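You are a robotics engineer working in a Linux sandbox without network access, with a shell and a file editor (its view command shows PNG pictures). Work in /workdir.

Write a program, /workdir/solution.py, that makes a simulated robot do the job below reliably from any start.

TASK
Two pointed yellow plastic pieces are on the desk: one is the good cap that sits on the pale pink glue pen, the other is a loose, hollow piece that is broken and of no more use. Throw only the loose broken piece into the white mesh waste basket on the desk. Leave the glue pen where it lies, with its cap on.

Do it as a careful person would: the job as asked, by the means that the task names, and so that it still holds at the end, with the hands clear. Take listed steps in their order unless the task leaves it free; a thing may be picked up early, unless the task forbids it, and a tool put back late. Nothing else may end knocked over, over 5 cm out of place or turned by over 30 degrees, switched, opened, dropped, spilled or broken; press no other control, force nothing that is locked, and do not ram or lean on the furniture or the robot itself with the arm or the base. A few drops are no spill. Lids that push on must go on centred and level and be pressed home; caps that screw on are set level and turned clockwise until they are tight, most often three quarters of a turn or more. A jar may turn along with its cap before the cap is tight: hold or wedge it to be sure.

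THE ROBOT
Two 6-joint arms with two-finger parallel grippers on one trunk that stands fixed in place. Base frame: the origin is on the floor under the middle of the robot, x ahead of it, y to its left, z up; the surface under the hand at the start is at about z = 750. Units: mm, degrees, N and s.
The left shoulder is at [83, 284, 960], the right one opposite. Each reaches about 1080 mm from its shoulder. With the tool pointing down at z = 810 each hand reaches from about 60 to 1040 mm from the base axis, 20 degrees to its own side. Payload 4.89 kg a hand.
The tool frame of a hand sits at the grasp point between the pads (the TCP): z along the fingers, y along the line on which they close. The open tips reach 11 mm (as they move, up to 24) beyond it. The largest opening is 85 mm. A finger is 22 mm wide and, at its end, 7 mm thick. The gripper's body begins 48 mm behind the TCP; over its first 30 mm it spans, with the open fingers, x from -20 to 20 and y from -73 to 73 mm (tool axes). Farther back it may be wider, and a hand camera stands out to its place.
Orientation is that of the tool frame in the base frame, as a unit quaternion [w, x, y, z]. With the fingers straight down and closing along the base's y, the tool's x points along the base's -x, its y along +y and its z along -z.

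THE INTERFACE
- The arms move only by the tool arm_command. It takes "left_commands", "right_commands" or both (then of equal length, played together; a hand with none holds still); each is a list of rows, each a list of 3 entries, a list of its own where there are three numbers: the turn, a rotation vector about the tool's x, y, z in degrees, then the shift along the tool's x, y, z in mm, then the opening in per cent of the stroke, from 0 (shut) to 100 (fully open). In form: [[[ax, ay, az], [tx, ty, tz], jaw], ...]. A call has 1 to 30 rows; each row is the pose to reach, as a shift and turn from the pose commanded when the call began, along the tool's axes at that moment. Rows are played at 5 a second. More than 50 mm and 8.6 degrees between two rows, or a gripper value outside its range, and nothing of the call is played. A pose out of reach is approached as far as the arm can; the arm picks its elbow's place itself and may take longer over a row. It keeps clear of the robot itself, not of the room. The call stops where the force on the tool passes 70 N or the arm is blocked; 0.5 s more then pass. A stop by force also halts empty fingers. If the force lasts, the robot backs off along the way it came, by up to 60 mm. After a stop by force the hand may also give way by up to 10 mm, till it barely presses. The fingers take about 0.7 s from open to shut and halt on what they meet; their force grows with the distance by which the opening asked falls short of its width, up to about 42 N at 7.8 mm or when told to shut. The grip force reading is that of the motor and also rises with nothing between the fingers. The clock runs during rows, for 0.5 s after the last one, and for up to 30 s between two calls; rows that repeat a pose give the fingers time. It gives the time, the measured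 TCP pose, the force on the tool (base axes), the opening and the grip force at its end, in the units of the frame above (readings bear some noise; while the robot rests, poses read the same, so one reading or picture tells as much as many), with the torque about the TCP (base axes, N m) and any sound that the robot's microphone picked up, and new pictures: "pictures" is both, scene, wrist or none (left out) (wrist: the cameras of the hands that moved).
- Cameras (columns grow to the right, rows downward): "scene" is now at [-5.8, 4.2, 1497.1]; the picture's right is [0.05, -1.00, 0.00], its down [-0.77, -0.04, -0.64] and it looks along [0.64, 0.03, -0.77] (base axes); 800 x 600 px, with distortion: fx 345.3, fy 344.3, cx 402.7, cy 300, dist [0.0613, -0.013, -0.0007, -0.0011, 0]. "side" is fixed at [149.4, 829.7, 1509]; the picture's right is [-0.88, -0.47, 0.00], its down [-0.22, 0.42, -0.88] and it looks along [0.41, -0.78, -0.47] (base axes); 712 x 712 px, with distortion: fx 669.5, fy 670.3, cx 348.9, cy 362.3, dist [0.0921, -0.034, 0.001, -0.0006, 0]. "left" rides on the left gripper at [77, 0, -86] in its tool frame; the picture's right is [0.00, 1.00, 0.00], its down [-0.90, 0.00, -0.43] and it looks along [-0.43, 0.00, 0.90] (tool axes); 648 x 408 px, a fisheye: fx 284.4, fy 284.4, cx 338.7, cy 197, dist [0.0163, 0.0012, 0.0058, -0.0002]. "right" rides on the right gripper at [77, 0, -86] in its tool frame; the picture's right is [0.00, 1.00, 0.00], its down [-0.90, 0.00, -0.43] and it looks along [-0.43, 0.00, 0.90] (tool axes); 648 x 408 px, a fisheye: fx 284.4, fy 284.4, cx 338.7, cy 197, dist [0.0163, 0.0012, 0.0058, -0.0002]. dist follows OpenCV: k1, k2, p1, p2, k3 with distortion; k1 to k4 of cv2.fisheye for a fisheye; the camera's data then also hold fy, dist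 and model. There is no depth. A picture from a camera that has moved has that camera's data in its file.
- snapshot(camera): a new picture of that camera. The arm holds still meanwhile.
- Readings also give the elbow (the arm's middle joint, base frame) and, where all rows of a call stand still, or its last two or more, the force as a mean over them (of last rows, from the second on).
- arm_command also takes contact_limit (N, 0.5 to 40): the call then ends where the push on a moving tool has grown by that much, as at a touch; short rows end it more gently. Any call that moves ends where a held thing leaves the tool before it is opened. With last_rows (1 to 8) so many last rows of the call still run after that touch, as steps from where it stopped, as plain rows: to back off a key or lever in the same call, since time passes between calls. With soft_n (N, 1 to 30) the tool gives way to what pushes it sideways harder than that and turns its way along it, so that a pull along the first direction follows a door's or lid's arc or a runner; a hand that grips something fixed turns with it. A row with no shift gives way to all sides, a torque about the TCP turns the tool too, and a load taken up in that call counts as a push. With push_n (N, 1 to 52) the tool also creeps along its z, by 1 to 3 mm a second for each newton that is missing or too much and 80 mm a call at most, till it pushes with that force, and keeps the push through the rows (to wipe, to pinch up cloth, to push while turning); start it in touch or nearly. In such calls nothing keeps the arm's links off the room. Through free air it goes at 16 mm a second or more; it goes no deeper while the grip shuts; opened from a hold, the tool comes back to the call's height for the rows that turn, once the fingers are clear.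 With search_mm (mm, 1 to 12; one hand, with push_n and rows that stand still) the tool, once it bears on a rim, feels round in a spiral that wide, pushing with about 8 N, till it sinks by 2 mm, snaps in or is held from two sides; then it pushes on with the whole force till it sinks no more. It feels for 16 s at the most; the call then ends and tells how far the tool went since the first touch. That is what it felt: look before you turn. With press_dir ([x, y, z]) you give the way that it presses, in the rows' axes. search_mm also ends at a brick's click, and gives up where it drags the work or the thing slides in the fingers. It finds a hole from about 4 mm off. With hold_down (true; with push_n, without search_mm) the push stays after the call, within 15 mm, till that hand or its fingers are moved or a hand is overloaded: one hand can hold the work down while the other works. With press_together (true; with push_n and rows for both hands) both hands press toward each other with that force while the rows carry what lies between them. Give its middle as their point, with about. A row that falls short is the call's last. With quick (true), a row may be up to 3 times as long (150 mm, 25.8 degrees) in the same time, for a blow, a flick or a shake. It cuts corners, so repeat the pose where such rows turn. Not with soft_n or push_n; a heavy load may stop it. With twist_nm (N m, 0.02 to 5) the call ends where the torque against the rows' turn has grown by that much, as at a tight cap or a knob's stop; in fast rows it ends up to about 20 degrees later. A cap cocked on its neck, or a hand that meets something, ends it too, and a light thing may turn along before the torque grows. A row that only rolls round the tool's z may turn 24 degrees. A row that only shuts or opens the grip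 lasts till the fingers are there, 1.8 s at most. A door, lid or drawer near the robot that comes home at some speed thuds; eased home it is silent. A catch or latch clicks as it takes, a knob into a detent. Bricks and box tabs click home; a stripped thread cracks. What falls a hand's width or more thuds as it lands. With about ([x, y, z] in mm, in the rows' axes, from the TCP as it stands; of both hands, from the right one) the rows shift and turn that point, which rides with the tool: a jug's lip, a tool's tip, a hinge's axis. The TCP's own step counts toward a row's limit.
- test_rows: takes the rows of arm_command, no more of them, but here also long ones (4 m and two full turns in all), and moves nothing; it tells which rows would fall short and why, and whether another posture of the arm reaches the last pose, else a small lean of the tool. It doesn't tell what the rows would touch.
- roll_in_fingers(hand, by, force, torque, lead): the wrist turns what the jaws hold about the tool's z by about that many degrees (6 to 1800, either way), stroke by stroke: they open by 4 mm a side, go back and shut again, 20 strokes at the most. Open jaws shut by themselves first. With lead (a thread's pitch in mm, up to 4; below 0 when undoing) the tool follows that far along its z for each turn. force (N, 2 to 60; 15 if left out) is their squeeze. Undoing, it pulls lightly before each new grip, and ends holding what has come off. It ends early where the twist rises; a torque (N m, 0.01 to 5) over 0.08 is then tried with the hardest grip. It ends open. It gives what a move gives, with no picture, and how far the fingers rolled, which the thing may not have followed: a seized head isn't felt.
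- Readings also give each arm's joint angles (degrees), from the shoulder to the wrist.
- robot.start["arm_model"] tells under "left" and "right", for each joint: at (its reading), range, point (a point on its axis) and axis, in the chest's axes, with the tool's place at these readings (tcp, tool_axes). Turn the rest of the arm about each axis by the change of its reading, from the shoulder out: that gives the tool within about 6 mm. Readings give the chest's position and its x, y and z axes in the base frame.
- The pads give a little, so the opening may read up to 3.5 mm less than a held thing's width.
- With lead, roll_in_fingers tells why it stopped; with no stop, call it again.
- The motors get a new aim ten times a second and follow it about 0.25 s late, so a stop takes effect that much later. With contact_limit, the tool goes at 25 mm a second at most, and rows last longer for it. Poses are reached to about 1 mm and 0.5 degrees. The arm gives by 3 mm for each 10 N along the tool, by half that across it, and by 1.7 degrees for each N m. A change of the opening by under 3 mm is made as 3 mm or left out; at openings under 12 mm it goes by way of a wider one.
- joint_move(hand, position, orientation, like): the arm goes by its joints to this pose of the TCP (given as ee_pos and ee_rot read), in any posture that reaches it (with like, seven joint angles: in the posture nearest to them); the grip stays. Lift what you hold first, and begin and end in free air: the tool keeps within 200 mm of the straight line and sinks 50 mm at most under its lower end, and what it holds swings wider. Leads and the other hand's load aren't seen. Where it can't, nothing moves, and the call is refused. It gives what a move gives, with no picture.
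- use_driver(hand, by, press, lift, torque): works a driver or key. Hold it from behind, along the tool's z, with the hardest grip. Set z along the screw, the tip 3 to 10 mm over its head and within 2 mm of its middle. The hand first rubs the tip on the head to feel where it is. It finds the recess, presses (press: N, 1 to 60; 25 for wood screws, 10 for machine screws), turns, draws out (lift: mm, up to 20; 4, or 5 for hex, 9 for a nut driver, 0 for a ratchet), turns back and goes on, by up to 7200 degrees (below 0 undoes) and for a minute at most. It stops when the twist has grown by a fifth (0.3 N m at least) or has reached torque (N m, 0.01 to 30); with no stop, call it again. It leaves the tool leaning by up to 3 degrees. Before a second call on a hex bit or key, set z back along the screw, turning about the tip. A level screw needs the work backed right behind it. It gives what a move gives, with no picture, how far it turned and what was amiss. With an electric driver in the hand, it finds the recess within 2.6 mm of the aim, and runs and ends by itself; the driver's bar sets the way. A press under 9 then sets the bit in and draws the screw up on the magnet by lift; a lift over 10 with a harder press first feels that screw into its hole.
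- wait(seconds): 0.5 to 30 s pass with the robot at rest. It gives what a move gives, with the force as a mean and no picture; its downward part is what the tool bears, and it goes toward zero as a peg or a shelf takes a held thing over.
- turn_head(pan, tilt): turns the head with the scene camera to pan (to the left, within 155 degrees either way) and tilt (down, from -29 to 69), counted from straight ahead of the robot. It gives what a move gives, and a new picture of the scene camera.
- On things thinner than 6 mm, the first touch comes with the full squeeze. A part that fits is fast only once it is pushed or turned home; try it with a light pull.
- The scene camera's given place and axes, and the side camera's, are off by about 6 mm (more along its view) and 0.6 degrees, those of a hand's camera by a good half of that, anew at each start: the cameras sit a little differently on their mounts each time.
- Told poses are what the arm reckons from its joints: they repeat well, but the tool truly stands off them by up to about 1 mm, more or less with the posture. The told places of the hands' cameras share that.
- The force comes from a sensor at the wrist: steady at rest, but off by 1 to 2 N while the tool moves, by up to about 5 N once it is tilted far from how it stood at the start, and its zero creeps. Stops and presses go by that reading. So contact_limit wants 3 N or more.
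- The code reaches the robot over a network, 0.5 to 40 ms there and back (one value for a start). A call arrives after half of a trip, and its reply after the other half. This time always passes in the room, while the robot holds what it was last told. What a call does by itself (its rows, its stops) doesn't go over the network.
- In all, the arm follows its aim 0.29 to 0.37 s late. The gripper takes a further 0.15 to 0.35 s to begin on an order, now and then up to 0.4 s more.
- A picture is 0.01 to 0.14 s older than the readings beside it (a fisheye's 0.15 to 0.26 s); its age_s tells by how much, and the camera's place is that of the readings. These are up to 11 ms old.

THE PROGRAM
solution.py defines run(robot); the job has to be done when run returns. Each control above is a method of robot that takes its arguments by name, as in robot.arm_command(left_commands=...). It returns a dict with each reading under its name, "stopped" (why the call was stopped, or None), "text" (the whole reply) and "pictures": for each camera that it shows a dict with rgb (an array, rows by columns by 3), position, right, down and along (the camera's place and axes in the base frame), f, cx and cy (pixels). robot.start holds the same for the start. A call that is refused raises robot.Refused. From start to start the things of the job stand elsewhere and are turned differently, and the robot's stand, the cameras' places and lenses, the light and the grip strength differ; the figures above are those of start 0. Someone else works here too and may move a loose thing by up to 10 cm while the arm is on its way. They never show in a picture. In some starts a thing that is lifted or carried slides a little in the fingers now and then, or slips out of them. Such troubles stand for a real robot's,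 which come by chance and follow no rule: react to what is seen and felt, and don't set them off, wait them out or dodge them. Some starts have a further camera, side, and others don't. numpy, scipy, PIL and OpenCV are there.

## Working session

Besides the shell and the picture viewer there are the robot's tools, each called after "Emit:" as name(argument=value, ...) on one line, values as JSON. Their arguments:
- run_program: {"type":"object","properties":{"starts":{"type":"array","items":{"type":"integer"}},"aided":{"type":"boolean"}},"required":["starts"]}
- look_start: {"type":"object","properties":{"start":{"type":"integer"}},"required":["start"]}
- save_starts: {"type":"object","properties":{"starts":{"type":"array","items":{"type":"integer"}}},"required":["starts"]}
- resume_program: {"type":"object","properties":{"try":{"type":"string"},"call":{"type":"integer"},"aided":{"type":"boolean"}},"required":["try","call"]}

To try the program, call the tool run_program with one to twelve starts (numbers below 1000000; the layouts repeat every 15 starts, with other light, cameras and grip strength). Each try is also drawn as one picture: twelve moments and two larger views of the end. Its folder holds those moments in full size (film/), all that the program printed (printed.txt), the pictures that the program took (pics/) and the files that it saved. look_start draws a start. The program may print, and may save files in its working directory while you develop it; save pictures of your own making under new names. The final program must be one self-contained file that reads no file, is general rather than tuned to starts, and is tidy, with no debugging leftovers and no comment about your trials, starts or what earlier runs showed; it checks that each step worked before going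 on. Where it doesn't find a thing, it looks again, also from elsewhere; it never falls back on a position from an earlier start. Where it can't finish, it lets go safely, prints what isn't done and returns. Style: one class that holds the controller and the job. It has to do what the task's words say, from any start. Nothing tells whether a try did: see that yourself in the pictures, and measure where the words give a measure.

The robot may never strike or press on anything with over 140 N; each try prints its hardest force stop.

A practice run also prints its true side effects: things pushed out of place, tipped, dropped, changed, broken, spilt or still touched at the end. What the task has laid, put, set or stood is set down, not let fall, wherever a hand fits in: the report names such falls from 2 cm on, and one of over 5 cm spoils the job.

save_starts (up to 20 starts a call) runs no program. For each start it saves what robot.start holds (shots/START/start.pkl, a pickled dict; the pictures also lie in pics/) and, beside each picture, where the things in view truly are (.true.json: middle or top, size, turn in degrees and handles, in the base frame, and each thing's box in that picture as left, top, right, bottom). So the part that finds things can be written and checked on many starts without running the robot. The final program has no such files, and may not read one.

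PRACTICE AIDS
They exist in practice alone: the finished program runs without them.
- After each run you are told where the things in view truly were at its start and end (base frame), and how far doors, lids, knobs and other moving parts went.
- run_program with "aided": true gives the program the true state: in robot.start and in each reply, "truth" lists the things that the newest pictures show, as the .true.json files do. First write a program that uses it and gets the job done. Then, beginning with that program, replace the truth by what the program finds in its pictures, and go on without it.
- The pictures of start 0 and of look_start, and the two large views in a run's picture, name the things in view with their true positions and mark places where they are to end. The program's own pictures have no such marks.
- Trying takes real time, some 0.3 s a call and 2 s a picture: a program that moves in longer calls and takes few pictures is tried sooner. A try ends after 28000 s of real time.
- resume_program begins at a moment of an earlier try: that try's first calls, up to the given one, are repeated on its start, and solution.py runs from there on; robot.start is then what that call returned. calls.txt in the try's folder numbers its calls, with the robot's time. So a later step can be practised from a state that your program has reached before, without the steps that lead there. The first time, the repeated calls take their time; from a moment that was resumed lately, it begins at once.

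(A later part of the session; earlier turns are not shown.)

```bash
cd /workdir; cat runs/008_start14/log.txt; cat runs/008_start30/log.txt | grep -v '#'; ls runs/008*/
```

```text
   find_basket -> [422. -36.] 
   first_guess -> [838.21 354.63] 
    #1 3.8 right [379.7, -480.0, 1251.4] 85.1 0.0   
    #2 6.8 left [700.3, 354.6, 1110.5] 85.1 0.0   
   loose_piece -> Piece([772.5 384.2 754. ] ang -55 L 58.6 pink 0.09) ([766.0, 388.0, 754.0], -55.0, 0)
   search -> Piece([772.5 384.2 754. ] ang -55 L 58.6 pink 0.09) 
    #4 8.7 left [797.1, 401.4, 960.1] 85.1 0.1   
    #6 10.1 left [794.9, 326.7, 960.1] 85.1 0.0   
    #8 11.6 left [725.0, 424.7, 961.0] 85.1 0.1   
   loose_piece -> Piece([767.2 387.2 754. ] ang -54 L 57.6 pink 0.06) ([766.0, 388.0, 754.0], -55.0, 0)
   loose_piece -> Piece([766.9 387.1 754. ] ang -54 L 57.9 pink 0.03) ([766.0, 388.0, 754.0], -55.0, 0)
   loose_piece -> Piece([766.8 387.3 754. ] ang -54 L 59.4 pink 0.06) ([766.0, 388.0, 754.0], -55.0, 0)
   loose_piece -> Piece([767.2 387.2 754. ] ang -54 L 57.6 pink 0.06) ([766.0, 388.0, 754.0], -55.0, 0)
   study -> Piece([767.2 387.2 754. ] ang -54 L 57.6 pink 0.06) ([766.0, 388.0, 754.0], -55.0, 0)
  crowding 3.2 mount [ 4.6  2.8 -0.7]
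   plan_grasp -> Grasp([770.4 388.  750. ] yaw 36 lean 0 open 65.1 w 57.6) 
    #10 24.2 left [770.5, 387.6, 959.8] 85.1 0.0   
    #11 30.2 left [770.1, 388.2, 832.7] 65.2 0.0 T  
    #12 31.4 left [770.2, 388.3, 822.6] 65.2 0.0 T  
   loose_piece -> Piece([766.1 386.5 754. ] ang -54 L 58.7 pink 0.03) ([766.0, 388.0, 754.0], -55.0, 0)
    #14 34.8 left [770.3, 386.6, 767.2] 65.2 0.5 T stopped in row 14 (left hand): the force on the tool changed b 
   yellow_share -> 0.91 
    #16 35.9 left [770.2, 386.7, 769.2] 65.2 0.0   
    #17 37.9 left [770.2, 386.6, 769.3] 59.1 24.0   
    #18 39.3 left [770.2, 386.5, 823.8] 59.1 24.3   
   yellow_share -> 0.86 
   close_on -> True 
   pick_up -> True 
    #20 41.0 left [770.4, 386.5, 960.8] 59.1 24.7   
    #21 43.9 left [489.9, 46.5, 1110.4] 43.1 0.1  stopped in row 12 (left hand): the held thing left the tool; t ['heard: thud']
    #22 45.1 left [499.0, -35.6, 1110.9] 85.1 0.0   
   find_basket -> [422. -36.] 
    #25 46.8 left [468.6, -6.0, 1111.4] 85.1 0.1   
   find_basket -> [422. -36.] 
   lies_in_basket -> False ([527.0, -109.0, 757.0], -91.0, 90)
    #28 48.7 left [460.2, 46.2, 1110.7] 85.1 0.0   
   loose_piece -> None ([527.0, -109.0, 757.0], -91.0, 90)
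    #30 50.3 left [565.4, 65.0, 1110.8] 85.1 0.0   
   loose_piece -> None ([527.0, -109.0, 757.0], -91.0, 90)
    #32 52.0 left [419.4, 149.0, 1111.3] 85.1 0.1   
   loose_piece -> None ([527.0, -109.0, 757.0], -91.0, 90)
    #34 53.1 left [392.8, 163.5, 1110.7] 85.1 0.1   
   loose_piece -> None ([527.0, -109.0, 757.0], -91.0, 90)
    #36 55.6 left [378.8, 480.3, 1251.3] 85.1 0.1   
    #37 58.3 right [419.4, -149.8, 1111.2] 85.1 0.0   
   loose_piece -> None ([527.0, -109.0, 757.0], -91.0, 90)
    #39 60.0 right [565.6, -136.7, 1110.0] 85.1 0.1   
   loose_piece -> None ([527.0, -109.0, 757.0], -91.0, 90)
    #41 62.9 right [379.4, -479.1, 1252.5] 85.1 0.1   
    #42 66.1 left [670.4, 149.9, 1111.5] 85.1 0.0   
   loose_piece -> Piece([ 528.3 -115.3  754. ] ang -91 L 62.7 pink 0.00) ([527.0, -109.0, 757.0], -91.0, 90)
   search -> Piece([ 528.3 -115.3  754. ] ang -91 L 62.7 pink 0.00) 
    #44 69.2 left [378.7, 479.2, 1250.0] 85.1 0.0   
   find_basket -> [422. -34.] 
    #48 74.9 right [600.3, -170.2, 959.6] 85.1 0.0   
    #50 76.1 right [671.7, -150.1, 959.9] 85.1 0.0   
    #52 77.5 right [599.4, -245.0, 959.5] 85.1 0.1   
   loose_piece -> Piece([ 525.7 -109.2  754. ] ang -92 L 54.6 pink 0.00) ([527.0, -109.0, 757.0], -91.0, 90)
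   loose_piece -> Piece([ 525.5 -109.1  754. ] ang -94 L 55.8 pink 0.00) ([527.0, -109.0, 757.0], -91.0, 90)
   loose_piece -> Piece([ 525.6 -106.9  754. ] ang -92 L 51.5 pink 0.00) ([527.0, -109.0, 757.0], -91.0, 90)
   loose_piece -> Piece([ 527.8 -110.8  758.4] ang -92 L 53.6 pink 0.00) ([527.0, -109.0, 757.0], -91.0, 90)
   study -> Piece([ 527.8 -110.8  758.4] ang -92 L 53.6 pink 0.00) ([527.0, -109.0, 757.0], -91.0, 90)
    #54 82.7 right [599.3, -244.9, 1110.9] 85.1 0.1   
   find_basket -> [476.  46.] 
   first_guess -> [875.82 301.2 ] 
   loose_piece -> Piece([819.9 333.4 754. ] ang -54 L 56.7 pink 0.09) ([816.0, 338.0, 754.0], -55.0, 0)
   search -> Piece([819.9 333.4 754. ] ang -54 L 56.7 pink 0.09) 
   loose_piece -> Piece([816.4 335.1 754. ] ang -55 L 58.2 pink 0.06) ([816.0, 338.0, 754.0], -55.0, 0)
   loose_piece -> Piece([816.1 335.4 754. ] ang -55 L 57.3 pink 0.06) ([816.0, 338.0, 754.0], -55.0, 0)
   loose_piece -> Piece([816.1 334.7 754. ] ang -54 L 59.1 pink 0.06) ([816.0, 338.0, 754.0], -55.0, 0)
   loose_piece -> Piece([816.4 335.1 754. ] ang -55 L 58.2 pink 0.06) ([816.0, 338.0, 754.0], -55.0, 0)
   study -> Piece([816.4 335.1 754. ] ang -55 L 58.2 pink 0.06) ([816.0, 338.0, 754.0], -55.0, 0)
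  crowding 16.1 mount [ 8.8 -0.9 -9.1]
   plan_grasp -> Grasp([819.6 335.8 750. ] yaw 35 lean 0 open 65.7 w 58.2) 
   loose_piece -> Piece([816.2 335.9 754. ] ang -54 L 58.8 pink 0.03) ([816.0, 338.0, 754.0], -55.0, 0)
   yellow_share -> 0.96 
   close_on -> False 
   pick_up -> False 
   loose_piece -> Piece([801.6 336.5 754. ] ang -55 L 55.9 pink 0.09) ([803.0, 342.0, 754.0], -55.0, 0)
   search -> Piece([801.6 336.5 754. ] ang -55 L 55.9 pink 0.09) 
   loose_piece -> Piece([802.8 338.4 754. ] ang -55 L 57.6 pink 0.06) ([803.0, 342.0, 754.0], -55.0, 0)
   loose_piece -> Piece([803.1 338.5 754. ] ang -55 L 56.9 pink 0.03) ([803.0, 342.0, 754.0], -55.0, 0)
   loose_piece -> Piece([803.5 337.8 754. ] ang -55 L 58.1 pink 0.03) ([803.0, 342.0, 754.0], -55.0, 0)
   loose_piece -> Piece([802.8 338.4 754. ] ang -55 L 57.6 pink 0.06) ([803.0, 342.0, 754.0], -55.0, 0)
   study -> Piece([802.8 338.4 754. ] ang -55 L 57.6 pink 0.06) ([803.0, 342.0, 754.0], -55.0, 0)
  crowding 0.7 mount [ 9.  -0.8 -9.5]
   plan_grasp -> Grasp([811.4 323.9 750. ] yaw -55 lean 0 open 27.8 w 20.3) 
   loose_piece -> Piece([802.9 340.8 754. ] ang -56 L 59.6 pink 0.06) ([803.0, 342.0, 754.0], -55.0, 0)
   yellow_share -> 0.91 
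   yellow_share -> 0.8 
   close_on -> True 
   pick_up -> True 
   find_basket -> [476.  46.] 
   find_basket -> [478.  46.] 
   find_basket -> [476.  44.] 
   lies_in_basket -> True ([525.0, 103.0, 757.0], -79.0, 178)
   search -> None 
   pen_is_capped -> True 
runs/008_start14/:
calls.txt
film
film.png
log.txt
pics
plan1.pkl
plan1.png
plan2.pkl
plan2.png
printed.txt
solution.py

runs/008_start30/:
calls.txt
film
film.png
log.txt
pics
plan1.pkl
plan1.png
plan2.pkl
plan2.png
printed.txt
solution.py
```

```bash
cd /workdir && cat dev/main.py
```

```text
"""Throw the loose yellow piece into the mesh waste basket and leave the glue pen as it lies.

Lengths are in mm and angles in degrees, in the base frame unless said otherwise.
"""
from collections import namedtuple
from itertools import product

import cv2
import numpy as np
from scipy import ndimage
from scipy.spatial.transform import Rotation

# The things of the job.
DESK_Z = 750.0
PIECE_LENGTH = 59.0
PIECE_Z = DESK_Z + 4                    # middle of the piece when it lies flat
RIM_Z = DESK_Z + 286
RIM_EDGES = (122.0, 130.0)              # inner and outer radius of the basket's rim
FOOT_RADIUS = 100.0

# The robot.
SIDE = {"left": 1, "right": -1}
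STROKE = 85.0
ARM_FOOT = np.array([60.0, 420.0])      # first joint axis of the left arm
ARM_REACH = 960.0                       # from that axis, with the tool pointing down
CAMERA_OUT = 77.0                       # hand camera, along the tool's x

# The way of working.
TRAVEL_Z = RIM_Z + 75                   # the hand passes over the basket at this height
STUDY_Z = DESK_Z + 210                  # close looks, above the things on the desk
RELEASE_Z = RIM_Z - 45
HOVER = 55.0                            # last look, this far short of the grasp
TOUCH_N = 3.0
ATTEMPTS = 10

# A hand's pose: yaw turns it about the vertical, lean about the line on which the fingers close.
Pose = namedtuple("Pose", "position yaw lean", defaults=(0.0, 0.0))
# A pointed yellow thing: axis runs from its tip to its wide end, area holds the points that it
# covers, barrel tells how much a pink pen barrel seems to join the wide end (0 to 1).
Piece = namedtuple("Piece", "middle axis length area barrel")
# tips is the point midway between the ends of the fingers.
Grasp = namedtuple("Grasp", "tips yaw lean opening width")


class CannotFinish(Exception):
    """The job has to be given up, for the reason given."""


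class Disposal:
    """The controller and the job."""

    def __init__(self, robot):
        self.robot = robot
        self.reading = robot.start
        self.hand = None
        self.opening = {hand: STROKE for hand in SIDE}
        self.mount_error = {hand: np.zeros(3) for hand in SIDE}
        self.basket = None
        self.cap = None
        self.held = None
        self.failed = []

    # ---------------------------------------------------------------- the job

    def run(self):
        try:
            self.dispose()
            print("Done: the loose piece lies in the basket.")
            if not self.pen_is_capped():
                print("Not confirmed: the glue pen with its cap was not seen at the end.")
        except (CannotFinish, self.robot.Refused) as reason:
            print(f"Not done: the loose piece is not known to be in the basket ({reason}).")
            self.let_go()

    def dispose(self):
        """Fetch the piece, as often as it takes, until it is seen in the basket."""
        self.find_basket(self.reading["pictures"])
        place = self.first_guess()
        self.choose_hand(place)
        for _ in range(ATTEMPTS):
            piece = self.search(place)
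            if piece is None:
                return
            place = piece.middle[:2]
            if self.pick_up(piece):
                self.throw()
                place = self.pose().position[:2]
            self.withdraw()
        if not self.lies_in_basket():
            raise CannotFinish("no attempt to bring it there worked")

    def first_guess(self):
        """Where to look first: at the likeliest yellow patch in the pictures of the start."""
        patches = [patch for camera in ("scene", *SIDE)
                   for patch in self.yellow_patches(self.reading["pictures"][camera], (700, 0), 600, 2.0)
                   if self.in_reach(patch.middle)]
        if not patches:
            return self.basket + (250, 0)
        return min(patches, key=lambda p: abs(p.length - PIECE_LENGTH) - 30 * p.barrel).middle[:2]

    def search(self, place):
        """The loose piece on the desk, or None if it lies in the basket. Looks from place outward."""
        if self.distance(place, self.basket) < 250 and self.lies_in_basket():
            return None
        others = [np.array(spot) for spot in product((450, 700), (-450, -150, 150, 450))]
        others += [self.basket + 200 * self.direction(angle) for angle in (-90, -30, 30, 90)]
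        for spot in [place] + sorted(others, key=lambda other: self.distance(other, place)):
            picture = self.look_down_on(spot)
            piece = self.loose_piece(picture, picture["position"][:2] + (130, 0), 400, 1.2)
            if piece is not None and self.distance(piece.middle, self.basket) > FOOT_RADIUS:
                return piece
            if piece is not None and self.lies_in_basket():
                return None
        if self.lies_in_basket():
            return None
        raise CannotFinish("it was not found on the desk")

    def pick_up(self, piece):
        """Take the piece off the desk. False if it has moved, or if the grasp did not work."""
        self.choose_hand(piece.middle)
        if self.distance(piece.middle, self.basket) < 400:
            self.find_basket()
        piece, obstacles = self.study(piece)
        if piece is None:
            return False
        grasp = self.plan_grasp(piece, obstacles)

        over = self.grasp_pose(grasp)
        self.travel(self.backed_to(over, STUDY_Z))
        self.move([self.backed(over, HOVER)], grasp.opening, touch=True)
        if self.reading["stopped"]:
            self.failed.append(grasp)
            return False
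        seen = self.loose_piece(self.picture(), piece.middle, 110, 0.6, piece.middle[2])
        if seen is None or self.distance(seen.middle, piece.middle) > 8 or abs(seen.axis @ piece.axis) < 0.98:
            return False
        grasp = grasp._replace(tips=grasp.tips + seen.middle - piece.middle)

        if self.close_on(seen, grasp):
            return True
        self.failed.append(grasp)
        return False

    def close_on(self, piece, grasp):
        """Feel down round the piece, grip it, lift it and see that it came along."""
        pose = self.grasp_pose(grasp)
        self.move([self.backed(pose, -6)], touch=True)
        if self.pose().position[2] - pose.position[2] > 6:
            return False
        on_desk = np.c_[piece.area, np.full(len(piece.area), piece.middle[2])]
        if self.yellow_share(self.picture(), on_desk) < 0.4:
            return False

        # The tips move outward as the fingers close.
        self.move([self.backed(self.pose(), 0.7 + self.finger_reach(grasp.width) - self.finger_reach(grasp.opening))])
        for squeeze in (5, 11):
            self.move([self.pose()], max(grasp.width - squeeze, 0), rest=3)
            if self.holding():
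                break
        if not self.holding() or self.reading[f"{self.hand}_opening"] > grasp.width + 4:
            return False

        self.held = gripped = self.pose()
        self.move([self.backed(gripped, HOVER)], step=20)
        lifted = on_desk + self.pose().position - gripped.position
        if self.holding() and self.yellow_share(self.picture(), lifted) > 0.25:
            return True
        self.put_back()
        return False

    def throw(self):
        """Carry the piece into the mouth of the basket and let it go, unless it slips out before."""
        for _ in range(4):
            aim = self.basket
            self.withdraw()
            if self.holding():
                self.travel(Pose(np.append(aim, TRAVEL_Z)))
            if not self.holding():
                self.held = None
                return
            if self.distance(self.find_basket(), aim) > 20:
                continue
            self.move([Pose(np.append(self.basket, RELEASE_Z))], touch=True)
            if self.holding() and (self.reading["stopped"] or self.distance(self.find_basket(), aim) > 40):
                self.withdraw(TRAVEL_Z)
                continue
            self.release()
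            self.withdraw(TRAVEL_Z)
            return
        raise CannotFinish("the hand could not be brought into the basket")

    def lies_in_basket(self):
        """Look into the basket from above: is the piece on its floor?"""
        for shift in ((0, 0), (-30, 30)):
            self.travel(Pose(np.append(self.basket + shift + (CAMERA_OUT, 0), TRAVEL_Z)), STROKE)
            picture = self.picture()
            self.find_basket({self.hand: picture, "scene": self.picture("scene")})
            for patch in self.yellow_patches(picture, self.basket, 130, 1.0):
                if self.distance(patch.middle, self.basket) < FOOT_RADIUS:
                    return True
        return False

    def pen_is_capped(self):
        """Take the hand off the basket and see that the pen still lies there with its cap."""
        for shift in ((0, 0), (-60, 60)):
            picture = self.look_down_on(self.cap.middle[:2] + shift)
            if any(patch.barrel > 0.6 for patch in self.yellow_patches(picture, self.cap.middle, 200, 1.0)):
                return True
        return False

    def put_back(self):
        """Set down what the hand still holds where it was taken."""
        if self.holding():
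            if self.distance(self.pose().position, self.held.position) > 30:
                self.withdraw()
                self.travel(self.backed_to(self.held, STUDY_Z))
            self.move([self.held], touch=True)
        self.release()

    def let_go(self):
        """Leave nothing in the hand, and the hand clear of everything."""
        try:
            if self.held is not None:
                self.put_back()
            if self.hand is not None:
                self.withdraw(TRAVEL_Z)
        except self.robot.Refused as reason:
            print(f"The hand could not be cleared ({reason}).")

    # ---------------------------------------------------------------- planning

    def choose_hand(self, place):
        """Work with the arm on that side of the basket, and keep the other out of its way."""
        beside = place[1] - self.basket[1]
        hand = "left" if beside > 0 else "right"
        if hand == self.hand or (self.hand is not None and abs(beside) < 60):
            return
        if self.hand is not None:
            self.withdraw(TRAVEL_Z)
        idle = "right" if hand == "left" else "left"
        self.move([Pose(np.array([380, SIDE[idle] * 480, TRAVEL_Z + 140]))], STROKE, hand=idle)
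        self.hand = hand

    def look_down_on(self, spot):
        """A picture from travel height, with the hand kept away from the far side of the desk."""
        self.choose_hand(spot)
        self.travel(Pose(np.array([np.clip(spot[0] - 30, 350, 700), np.clip(spot[1], -500, 500), TRAVEL_Z])), STROKE)
        return self.picture()

    def study_poses(self, piece):
        """Three poses, clear of the basket, from which the camera sees the piece and what is round it."""
        across = (self.angle(piece.axis) + 180) % 180 - 90
        outward = self.angle(self.basket - piece.middle[:2])
        yaws = [across] + [outward + turn for turn in (0, 30, -30, 60, -60)]
        for back, yaw in product((0, 40, 80, 120, 160), map(self.wrapped, yaws)):
            turn = self.rotation(Pose(None, yaw))
            poses = [Pose(np.append(piece.middle[:2], STUDY_Z) + turn.apply([back + x, y, 0]), yaw)
                     for x, y in ((-30, 0), (15, -60), (15, 60))]
            if all(self.is_free(self.backed_to(pose, z)) for pose in poses for z in (STUDY_Z, STUDY_Z + 70)):
                return poses
        raise CannotFinish("the hand has no room to look at it closely")

    def study(self, piece):
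        """The piece and the obstacles round it, from three close views. (None, None) if it is gone."""
        views = []
        for pose in self.study_poses(piece):
            self.travel(pose, STROKE)
            views.append((self.robot.snapshot(camera=self.hand)["pictures"][self.hand], self.pose()))
        self.calibrate(views)
        pictures = [self.corrected(picture, self.hand, pose) for picture, pose in views]

        sightings = [(self.loose_piece(picture, piece.middle, 130, 0.7), picture) for picture in pictures]
        sightings = [(seen, picture) for seen, picture in sightings if seen is not None]
        if len(sightings) < 2:
            return None, None
        middles = np.array([seen.middle[:2] for seen, _ in sightings])
        rays = np.array([picture["position"] - seen.middle for seen, picture in sightings])
        slopes = rays[:, :2] / rays[:, 2:]
        middles, slopes = middles - middles.mean(0), slopes - slopes.mean(0)
        rise = -np.sum(middles * slopes) / np.sum(slopes ** 2)
        if np.abs(middles + rise * slopes).max() > 4 or not -12 < rise < 60:
            return None, None
        piece = self.loose_piece(sightings[0][1], piece.middle, 130, 0.7, PIECE_Z + (rise if rise > 4 else 0))
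        if piece is None:
            return None, None
        return piece, self.obstacles(pictures, piece)

    def plan_grasp(self, piece, obstacles):
        """The grasp, across the piece or end to end, that best keeps the hand off everything else."""
        middle, along = piece.middle[:2], piece.axis
        across = np.array([-along[1], along[0]])
        s, t = ((piece.area - middle) @ np.array([along, across]).T).T
        holds = [(middle + shift * across, along, piece.length, 3 + 0.12 * shift ** 2) for shift in (-6, -3, 0, 3, 6)]
        for back, cost in ((12, 0), (20, 8), (30, 25)):
            station = piece.length / 2 - back
            low, high = np.percentile(t[abs(s - station) < 11], [1, 99])
            holds.append((middle + station * along + (low + high) / 2 * across, across, high - low + 1, cost))

        floor = max(piece.middle[2] - 5, DESK_Z)
        options = []
        for (point, closing, width, cost), gaps, sign, lean in product(
                holds, product((2.5, 5.0), repeat=2), (1, -1), (0, -15, 15)):
            yaw = self.angle(sign * np.array([closing[1], -closing[0]]))
            point = point + closing * (gaps[1] - gaps[0]) / 2 - self.direction(yaw) * lean / 3
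            tips = np.append(point, floor + 9 * abs(np.sin(np.radians(lean))))
            grasp = Grasp(tips, yaw, lean, width + sum(gaps), width)
            cost += 2 * gaps.count(2.5) + 3 * abs(lean) + abs(yaw) / 60
            cost += self.crowding(grasp, floor, obstacles) + sum(self.likeness(grasp, old) for old in self.failed)
            options.append((cost, grasp))
        for _, grasp in sorted(options, key=lambda option: option[0]):
            if all(self.is_free(self.backed(self.grasp_pose(grasp), back)) for back in range(0, 351, 35)):
                return grasp
        raise CannotFinish("the hand has no room to grasp it")

    def crowding(self, grasp, floor, obstacles):
        """How much of the obstacles (rows of x, y, top, weight) the hand would touch or nearly touch."""
        x, y = abs((obstacles[:, :2] - grasp.tips[:2]) @ np.array([self.direction(grasp.yaw), self.direction(grasp.yaw + 90)]).T).T
< truncated lines 319-402 >
...res)
        for pan in (0, 30, -30):
            if place is None:
                self.reading = self.robot.turn_head(pan=pan, tilt=50)
                place = self.rim_middle([self.picture(camera) for camera in ("scene", *SIDE)])
        if place is None:
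            raise CannotFinish("the basket was not found")
        self.basket = place
        return place

    def rim_middle(self, pictures):
        """The middle of the circle that the pictures agree on at the rim's height, if one stands out."""
        cell = 2.0
        fine = self.grid((600, 0), 550, cell / 2, RIM_Z)
        score = 0
        for picture in pictures:
            grey = self.sample(picture, picture["rgb"].mean(2), fine)
            light = np.log(cv2.GaussianBlur(grey, (0, 0), 1.3) + 10)
            gx, gy = (cv2.Sobel(light, -1, *order)[::2, ::2] / 8 for order in ((1, 0), (0, 1)))
            votes = 0
            for dx, dy in map(self.direction, range(0, 360, 5)):
                facing = np.clip(100 * (abs(gx * dx + gy * dy) - 2 * abs(gx * dy - gy * dx)), 0, 1).astype(np.float32)
                for radius in RIM_EDGES:
                    shift = np.float32([[1, 0, -radius * dx / cell], [0, 1, -radius * dy / cell]])
                    votes = votes + cv2.warpAffine(facing, shift, facing.shape[::-1]) / 144
            score = score + cv2.GaussianBlur(ndimage.maximum_filter(votes - cv2.blur(votes, (31, 31)), 7), (0, 0), 2)
        places = fine[::2, ::2, :2]
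        best = places[np.unravel_index(score.argmax(), score.shape)]
        rival = score[np.linalg.norm(places - best, axis=2) > 35].max()
        return best if score.max() > rival + 0.15 else None

    def loose_piece(self, picture, middle, half, cell, z=PIECE_Z):
        """The pointed yellow piece that is not the pen's cap; None until the pen has been seen too."""
        pieces = [patch for patch in self.yellow_patches(picture, middle, half, cell, z) if self.is_pointed(patch)]
        capped = max(pieces, key=lambda piece: piece.barrel, default=None)
        if capped is not None and capped.barrel > 0.7:
            pieces = [piece for piece in pieces if piece is not capped]
            if z == PIECE_Z:
                self.cap = capped
        elif self.cap is None:
            return None
        else:
            # The barrel is hidden, or the loose piece touches the cap: go by where the cap was.
            patches = self.yellow_patches(picture, middle, half, cell, z, without=self.cap)
            pieces = [patch for patch in patches if self.is_pointed(patch) and patch.barrel < 0.7]
        pieces = [piece for piece in pieces if self.in_reach(piece.middle)]
        return min(pieces, key=lambda piece: abs(piece.length - PIECE_LENGTH), default=None)

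    @staticmethod
    def is_pointed(patch):
        """Has the patch the size of the piece, be it flat, on edge or propped up?"""
        across = (patch.area - patch.middle[:2]) @ (-patch.axis[1], patch.axis[0])
        return abs(patch.length - PIECE_LENGTH) < 14 and 4 < np.ptp(across) < 32

    def yellow_patches(self, picture, middle, half, cell, z=PIECE_Z, without=None):
        """The yellow patches within half of middle, measured as if they lay at the height z."""
        points = self.grid(middle, half, cell, z)
        colour = self.balanced(picture)
        yellow = self.is_yellow(self.sample(picture, colour, points))
        if without is not None:
            yellow &= self.gaps_to(without, points, cell) > 3
        labels, _ = ndimage.label(ndimage.binary_fill_holes(ndimage.binary_opening(yellow, iterations=int(1.5 / cell) or 1)))
        patches = []
        for label, box in enumerate(ndimage.find_objects(labels), 1):
            area = points[box][labels[box] == label][:, :2]
            if not 150 < len(area) * cell ** 2 < 3000:
                continue
            centre = area.mean(0)
            axis = np.linalg.eigh(np.cov(area.T))[1][:, 1]
            low, high = np.percentile((area - centre) @ axis, [0.2, 99.8])
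            centre, length = np.append(centre + axis * (low + high) / 2, z), high - low + cell
            axis = -axis if low + high > 0 else axis
            patches.append(Piece(centre, axis, length, area, self.barrel_share(picture, colour, centre, axis, length)))
        return patches

    def barrel_share(self, picture, colour, middle, axis, length):
        """How much of the strip beyond the wide end is pale pink."""
        along, across = np.meshgrid(length / 2 + np.arange(6, 70, 2.0), np.arange(-5, 6, 2.0))
        strip = middle + along[..., None] * (*axis, 0) + across[..., None] * (-axis[1], axis[0], 0)
        red, green, blue = self.sample(picture, colour, strip).mean(0).T
        tint = (red - green) / (red + 10)
        return np.mean((tint > 0.035) & (tint < 0.16) & (blue > 0.97 * green))

    def yellow_share(self, picture, points):
        return self.is_yellow(self.sample(picture, self.balanced(picture), points[None])).mean()

    @staticmethod
    def is_yellow(colour):
        red, green, blue = np.moveaxis(colour, -1, 0)
        return (green - blue > 0.2 * red + 3) & (red - green < 0.75 * (green - blue)) & (red > 0.97 * green)

    @staticmethod
    def balanced(picture):
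        """The picture, smoothed a little and without its colour cast: most of the room is grey."""
        colour = cv2.GaussianBlur(picture["rgb"].astype(np.float32), (0, 0), 0.7)
        lit = colour[colour.min(2) > 60]
        return colour / np.median(lit / lit.mean(1, keepdims=True), 0) if len(lit) else colour

    def obstacles(self, pictures, piece):
        """What stands round the piece, as rows of x, y, top and weight.

        Edges get their height from the three views, and pass it on to the coloured or dark patches
        that they lie on. Other such patches are most likely flat prints, and count for little.
        """
        cell = 1.0
        points = self.grid(piece.middle, 95, cell, PIECE_Z)
        raised = self.raised_edges(pictures, points)
        tops = np.zeros(points.shape[:2], np.float32)
        columns, rows = np.clip(np.round((raised[:, :2] - points[0, 0, :2]) / cell).astype(int), 0, len(tops) - 1).T
        tops[rows, columns] = raised[:, 2]
        own = self.gaps_to(piece, points, cell) < 3
        tops[own] = 0

        colour = cv2.GaussianBlur(self.sample(pictures[0], self.balanced(pictures[0]), points), (0, 0), 1.0)
        light = colour.mean(2)
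        patch = ((np.ptp(colour, axis=2) > 0.06 * light + 1) | (light < 0.45 * np.median(light))) & (light > 5) & ~own
        patch = ndimage.binary_opening(patch, iterations=1)
        for _ in range(22):
            tops = np.where(patch & (tops == 0), cv2.dilate(tops, np.ones((3, 3))), tops)
        weights = np.where(tops > 0, np.where(patch, 1.0, 3.0), 0.1 * patch)
        tops = np.where(tops > 0, tops, DESK_Z + 10)
        return np.dstack([points[..., :2], tops, weights])[weights > 0]

    def raised_edges(self, pictures, points):
        """Points of the edges in the first picture that the others show to be above the desk."""
        def detail(picture):
            light = np.log(picture["rgb"].astype(np.float32) + 15)
            return cv2.GaussianBlur(light, (0, 0), 1) - cv2.GaussianBlur(light, (0, 0), 3)

        def pooled(values):
            return cv2.GaussianBlur(values.sum(2), (0, 0), 2.5)

        eye = pictures[0]["position"]
        slopes = (eye - points) / (eye[2] - PIECE_Z)
        heights = DESK_Z + np.r_[-3:30:1.5, 30:90:3]
        details = [detail(picture) for picture in pictures]
        first = self.sample(pictures[0], details[0], points)
        match = np.zeros((len(heights), *points.shape[:2]))
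        for (index, z), (picture, image) in product(enumerate(heights), zip(pictures[1:], details[1:])):
            other = self.sample(picture, image, points + slopes * (z - PIECE_Z))
            match[index] += pooled(first * other) / (pooled(first ** 2 + other ** 2) + 1e-4)

        light = np.log(cv2.GaussianBlur(self.sample(pictures[0], pictures[0]["rgb"], points), (0, 0), 1) + 15)
        gx, gy = ((125 * cv2.Sobel(light, -1, *order)).astype(np.int16) for order in ((1, 0), (0, 1)))
        best, flat = match.max(0), match[heights < DESK_Z + 2].max(0)
        raised = (cv2.Canny(gx, gy, 20, 35, L2gradient=True) > 0) & (best > 0.6) & (best > flat + 0.12)
        labels, _ = ndimage.label(raised, np.ones((3, 3)))
        raised &= np.bincount(labels.ravel())[labels] >= 6
        return (points + slopes * (heights[match.argmax(0)] - PIECE_Z)[..., None])[raised]

    @staticmethod
    def gaps_to(piece, points, cell):
        """The distance from each point of a grid to the area that the piece covers."""
        free = np.ones(points.shape[:2], np.uint8)
        hull = cv2.convexHull(np.round((piece.area - points[0, 0, :2]) / cell).astype(np.int32))
        cv2.fillConvexPoly(free, hull, 0)
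        return cell * np.minimum(cv2.distanceTransform(free, cv2.DIST_L2, 5), len(free))

    @staticmethod
    def grid(middle, half, cell, z):
        steps = np.arange(-half, half + cell / 2, cell)
        x, y = np.meshgrid(middle[0] + steps, middle[1] + steps)
        return np.dstack([x, y, np.full_like(x, z)])

    @staticmethod
    def sample(picture, image, points):
        """The values of an image of the picture's size where these points show; 0 out of view."""
        rays = points - picture["position"]
        x, y, z = (rays @ np.asarray(picture[axis]) for axis in ("right", "down", "along"))
        k = picture["dist"]
        if picture["model"] == "fisheye":
            off = np.hypot(x, y) + 1e-9
            angle = np.arctan2(off, z)
            scale = angle * np.polyval([k[3], k[2], k[1], k[0], 1], angle ** 2) / off
            u, v, seen = x * scale, y * scale, z > 0
        else:
            x, y = x / np.maximum(z, 1e-3), y / np.maximum(z, 1e-3)
            r2 = x * x + y * y
            scale = np.polyval([k[4], k[1], k[0], 1], r2)
            u = x * scale + 2 * k[2] * x * y + k[3] * (r2 + 2 * x * x)
            v = y * scale + 2 * k[3] * x * y + k[2] * (r2 + 2 * y * y)
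            seen = r2 < 3
        columns = np.where(seen, picture["cx"] + picture["f"] * u, -9).astype(np.float32)
        rows = np.where(seen, picture["cy"] + picture["fy"] * v, -9).astype(np.float32)
        return cv2.remap(image.astype(np.float32), columns, rows, cv2.INTER_LINEAR)

    # ---------------------------------------------------------------- moving

    def move(self, poses, opening=None, step=45.0, touch=False, rest=1, hand=None):
        """Go through the poses in straight lines. A stop ends the move; with touch, a light contact does."""
        hand = hand or self.hand
        if opening is not None:
            self.opening[hand] = min(opening, STROKE)
        path = self.path([self.pose(hand), *poses], 5.0 if touch else step)
        limits = {"contact_limit": TOUCH_N} if touch else {}
        for first in range(0, len(path), 26):
            origin = np.array(self.reading[f"{hand}_ee_pos"])
            back = self.measured_rotation(hand).inv()
            rows = [[(back * self.rotation(pose)).as_rotvec(degrees=True).tolist(),
                     back.apply(pose.position - origin).tolist(),
                     float(100 * self.opening[hand] / STROKE)] for pose in path[first:first + 26]]
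            self.reading = self.robot.arm_command(**{f"{hand}_commands": rows + rows[-1:] * rest}, pictures="none", **limits)
            if self.reading["stopped"]:
                return

    def travel(self, goal, opening=None):
        """Go through the air above the desk's things, and over the basket where it is in the way."""
        start = self.pose()
        high = [self.backed_to(pose, TRAVEL_Z) for pose in (start, goal)]
        climb = Pose(np.append((start.position + goal.position)[:2] / 2, TRAVEL_Z), goal.yaw, goal.lean)
        routes = ([goal], [climb, goal])
        free = (route for route in routes if all(map(self.is_free, self.path([start, *route], 25.0))))
        self.move(next(free, [*high, goal]), opening)
        if self.reading["stopped"] and self.held is None:
            raise CannotFinish(f"the arm was {self.reading['stopped']}")

    def withdraw(self, z=STUDY_Z):
        """Back the hand out along its fingers up to that height, with nothing clamped that isn't carried."""
        if self.held is None and self.holding():
            self.release()
        if self.pose().position[2] < z - 5:
            self.move([self.backed_to(self.pose(), z)])

    def release(self):
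        self.move([self.pose()], self.reading[f"{self.hand}_opening"] + 7, rest=4)
        self.held = None

    def holding(self):
        return self.reading[f"{self.hand}_grasp_force"] > 6 and self.reading[f"{self.hand}_opening"] > 2

    def pose(self, hand=None):
        hand = hand or self.hand
        x_axis, y_axis, _ = self.measured_rotation(hand).as_matrix().T
        return Pose(np.array(self.reading[f"{hand}_ee_pos"]), self.angle((y_axis[1], -y_axis[0])),
                    np.degrees(np.arcsin(x_axis[2])))

    def measured_rotation(self, hand):
        return Rotation.from_quat(np.roll(self.reading[f"{hand}_ee_rot"], -1))

    # ---------------------------------------------------------------- geometry

    @staticmethod
    def path(poses, step):
        """Poses along the lines through these, close enough to be rows; the first is left out."""
        path = []
        for start, end in zip(poses, poses[1:]):
            turn = abs(end.yaw - start.yaw) + abs(end.lean - start.lean)
            count = int(max(np.linalg.norm(end.position - start.position) / step, turn / 7.5)) + 1
            path += [Pose(*(a + (b - a) * k / count for a, b in zip(start, end))) for k in range(1, count + 1)]
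        return path

    @staticmethod
    def rotation(pose):
        return Rotation.from_euler("ZY", [pose.yaw, 180 + pose.lean], degrees=True)

    def backed(self, pose, distance):
        """The pose drawn back along the fingers."""
        return pose._replace(position=pose.position - self.rotation(pose).apply([0, 0, distance]))

    def backed_to(self, pose, z):
        return self.backed(pose, max(z - pose.position[2], 0) / np.cos(np.radians(pose.lean)))

    @staticmethod
    def finger_reach(opening):
        """How far the tips stand beyond the TCP."""
        return np.interp(opening, (17, 28, 43, 66, 85), (24.4, 23.8, 22.3, 17.4, 11.2))

    @staticmethod
    def direction(angle):
        return np.array([np.cos(np.radians(angle)), np.sin(np.radians(angle))])

    @staticmethod
    def angle(vector):
        return np.degrees(np.arctan2(vector[1], vector[0]))

    @staticmethod
    def wrapped(angle):
        return (angle + 180) % 360 - 180

    @staticmethod
    def distance(a, b):
        """The distance between two places, as seen from above."""
        return np.hypot(a[0] - b[0], a[1] - b[1])


def run(robot):
    Disposal(robot).run()
```

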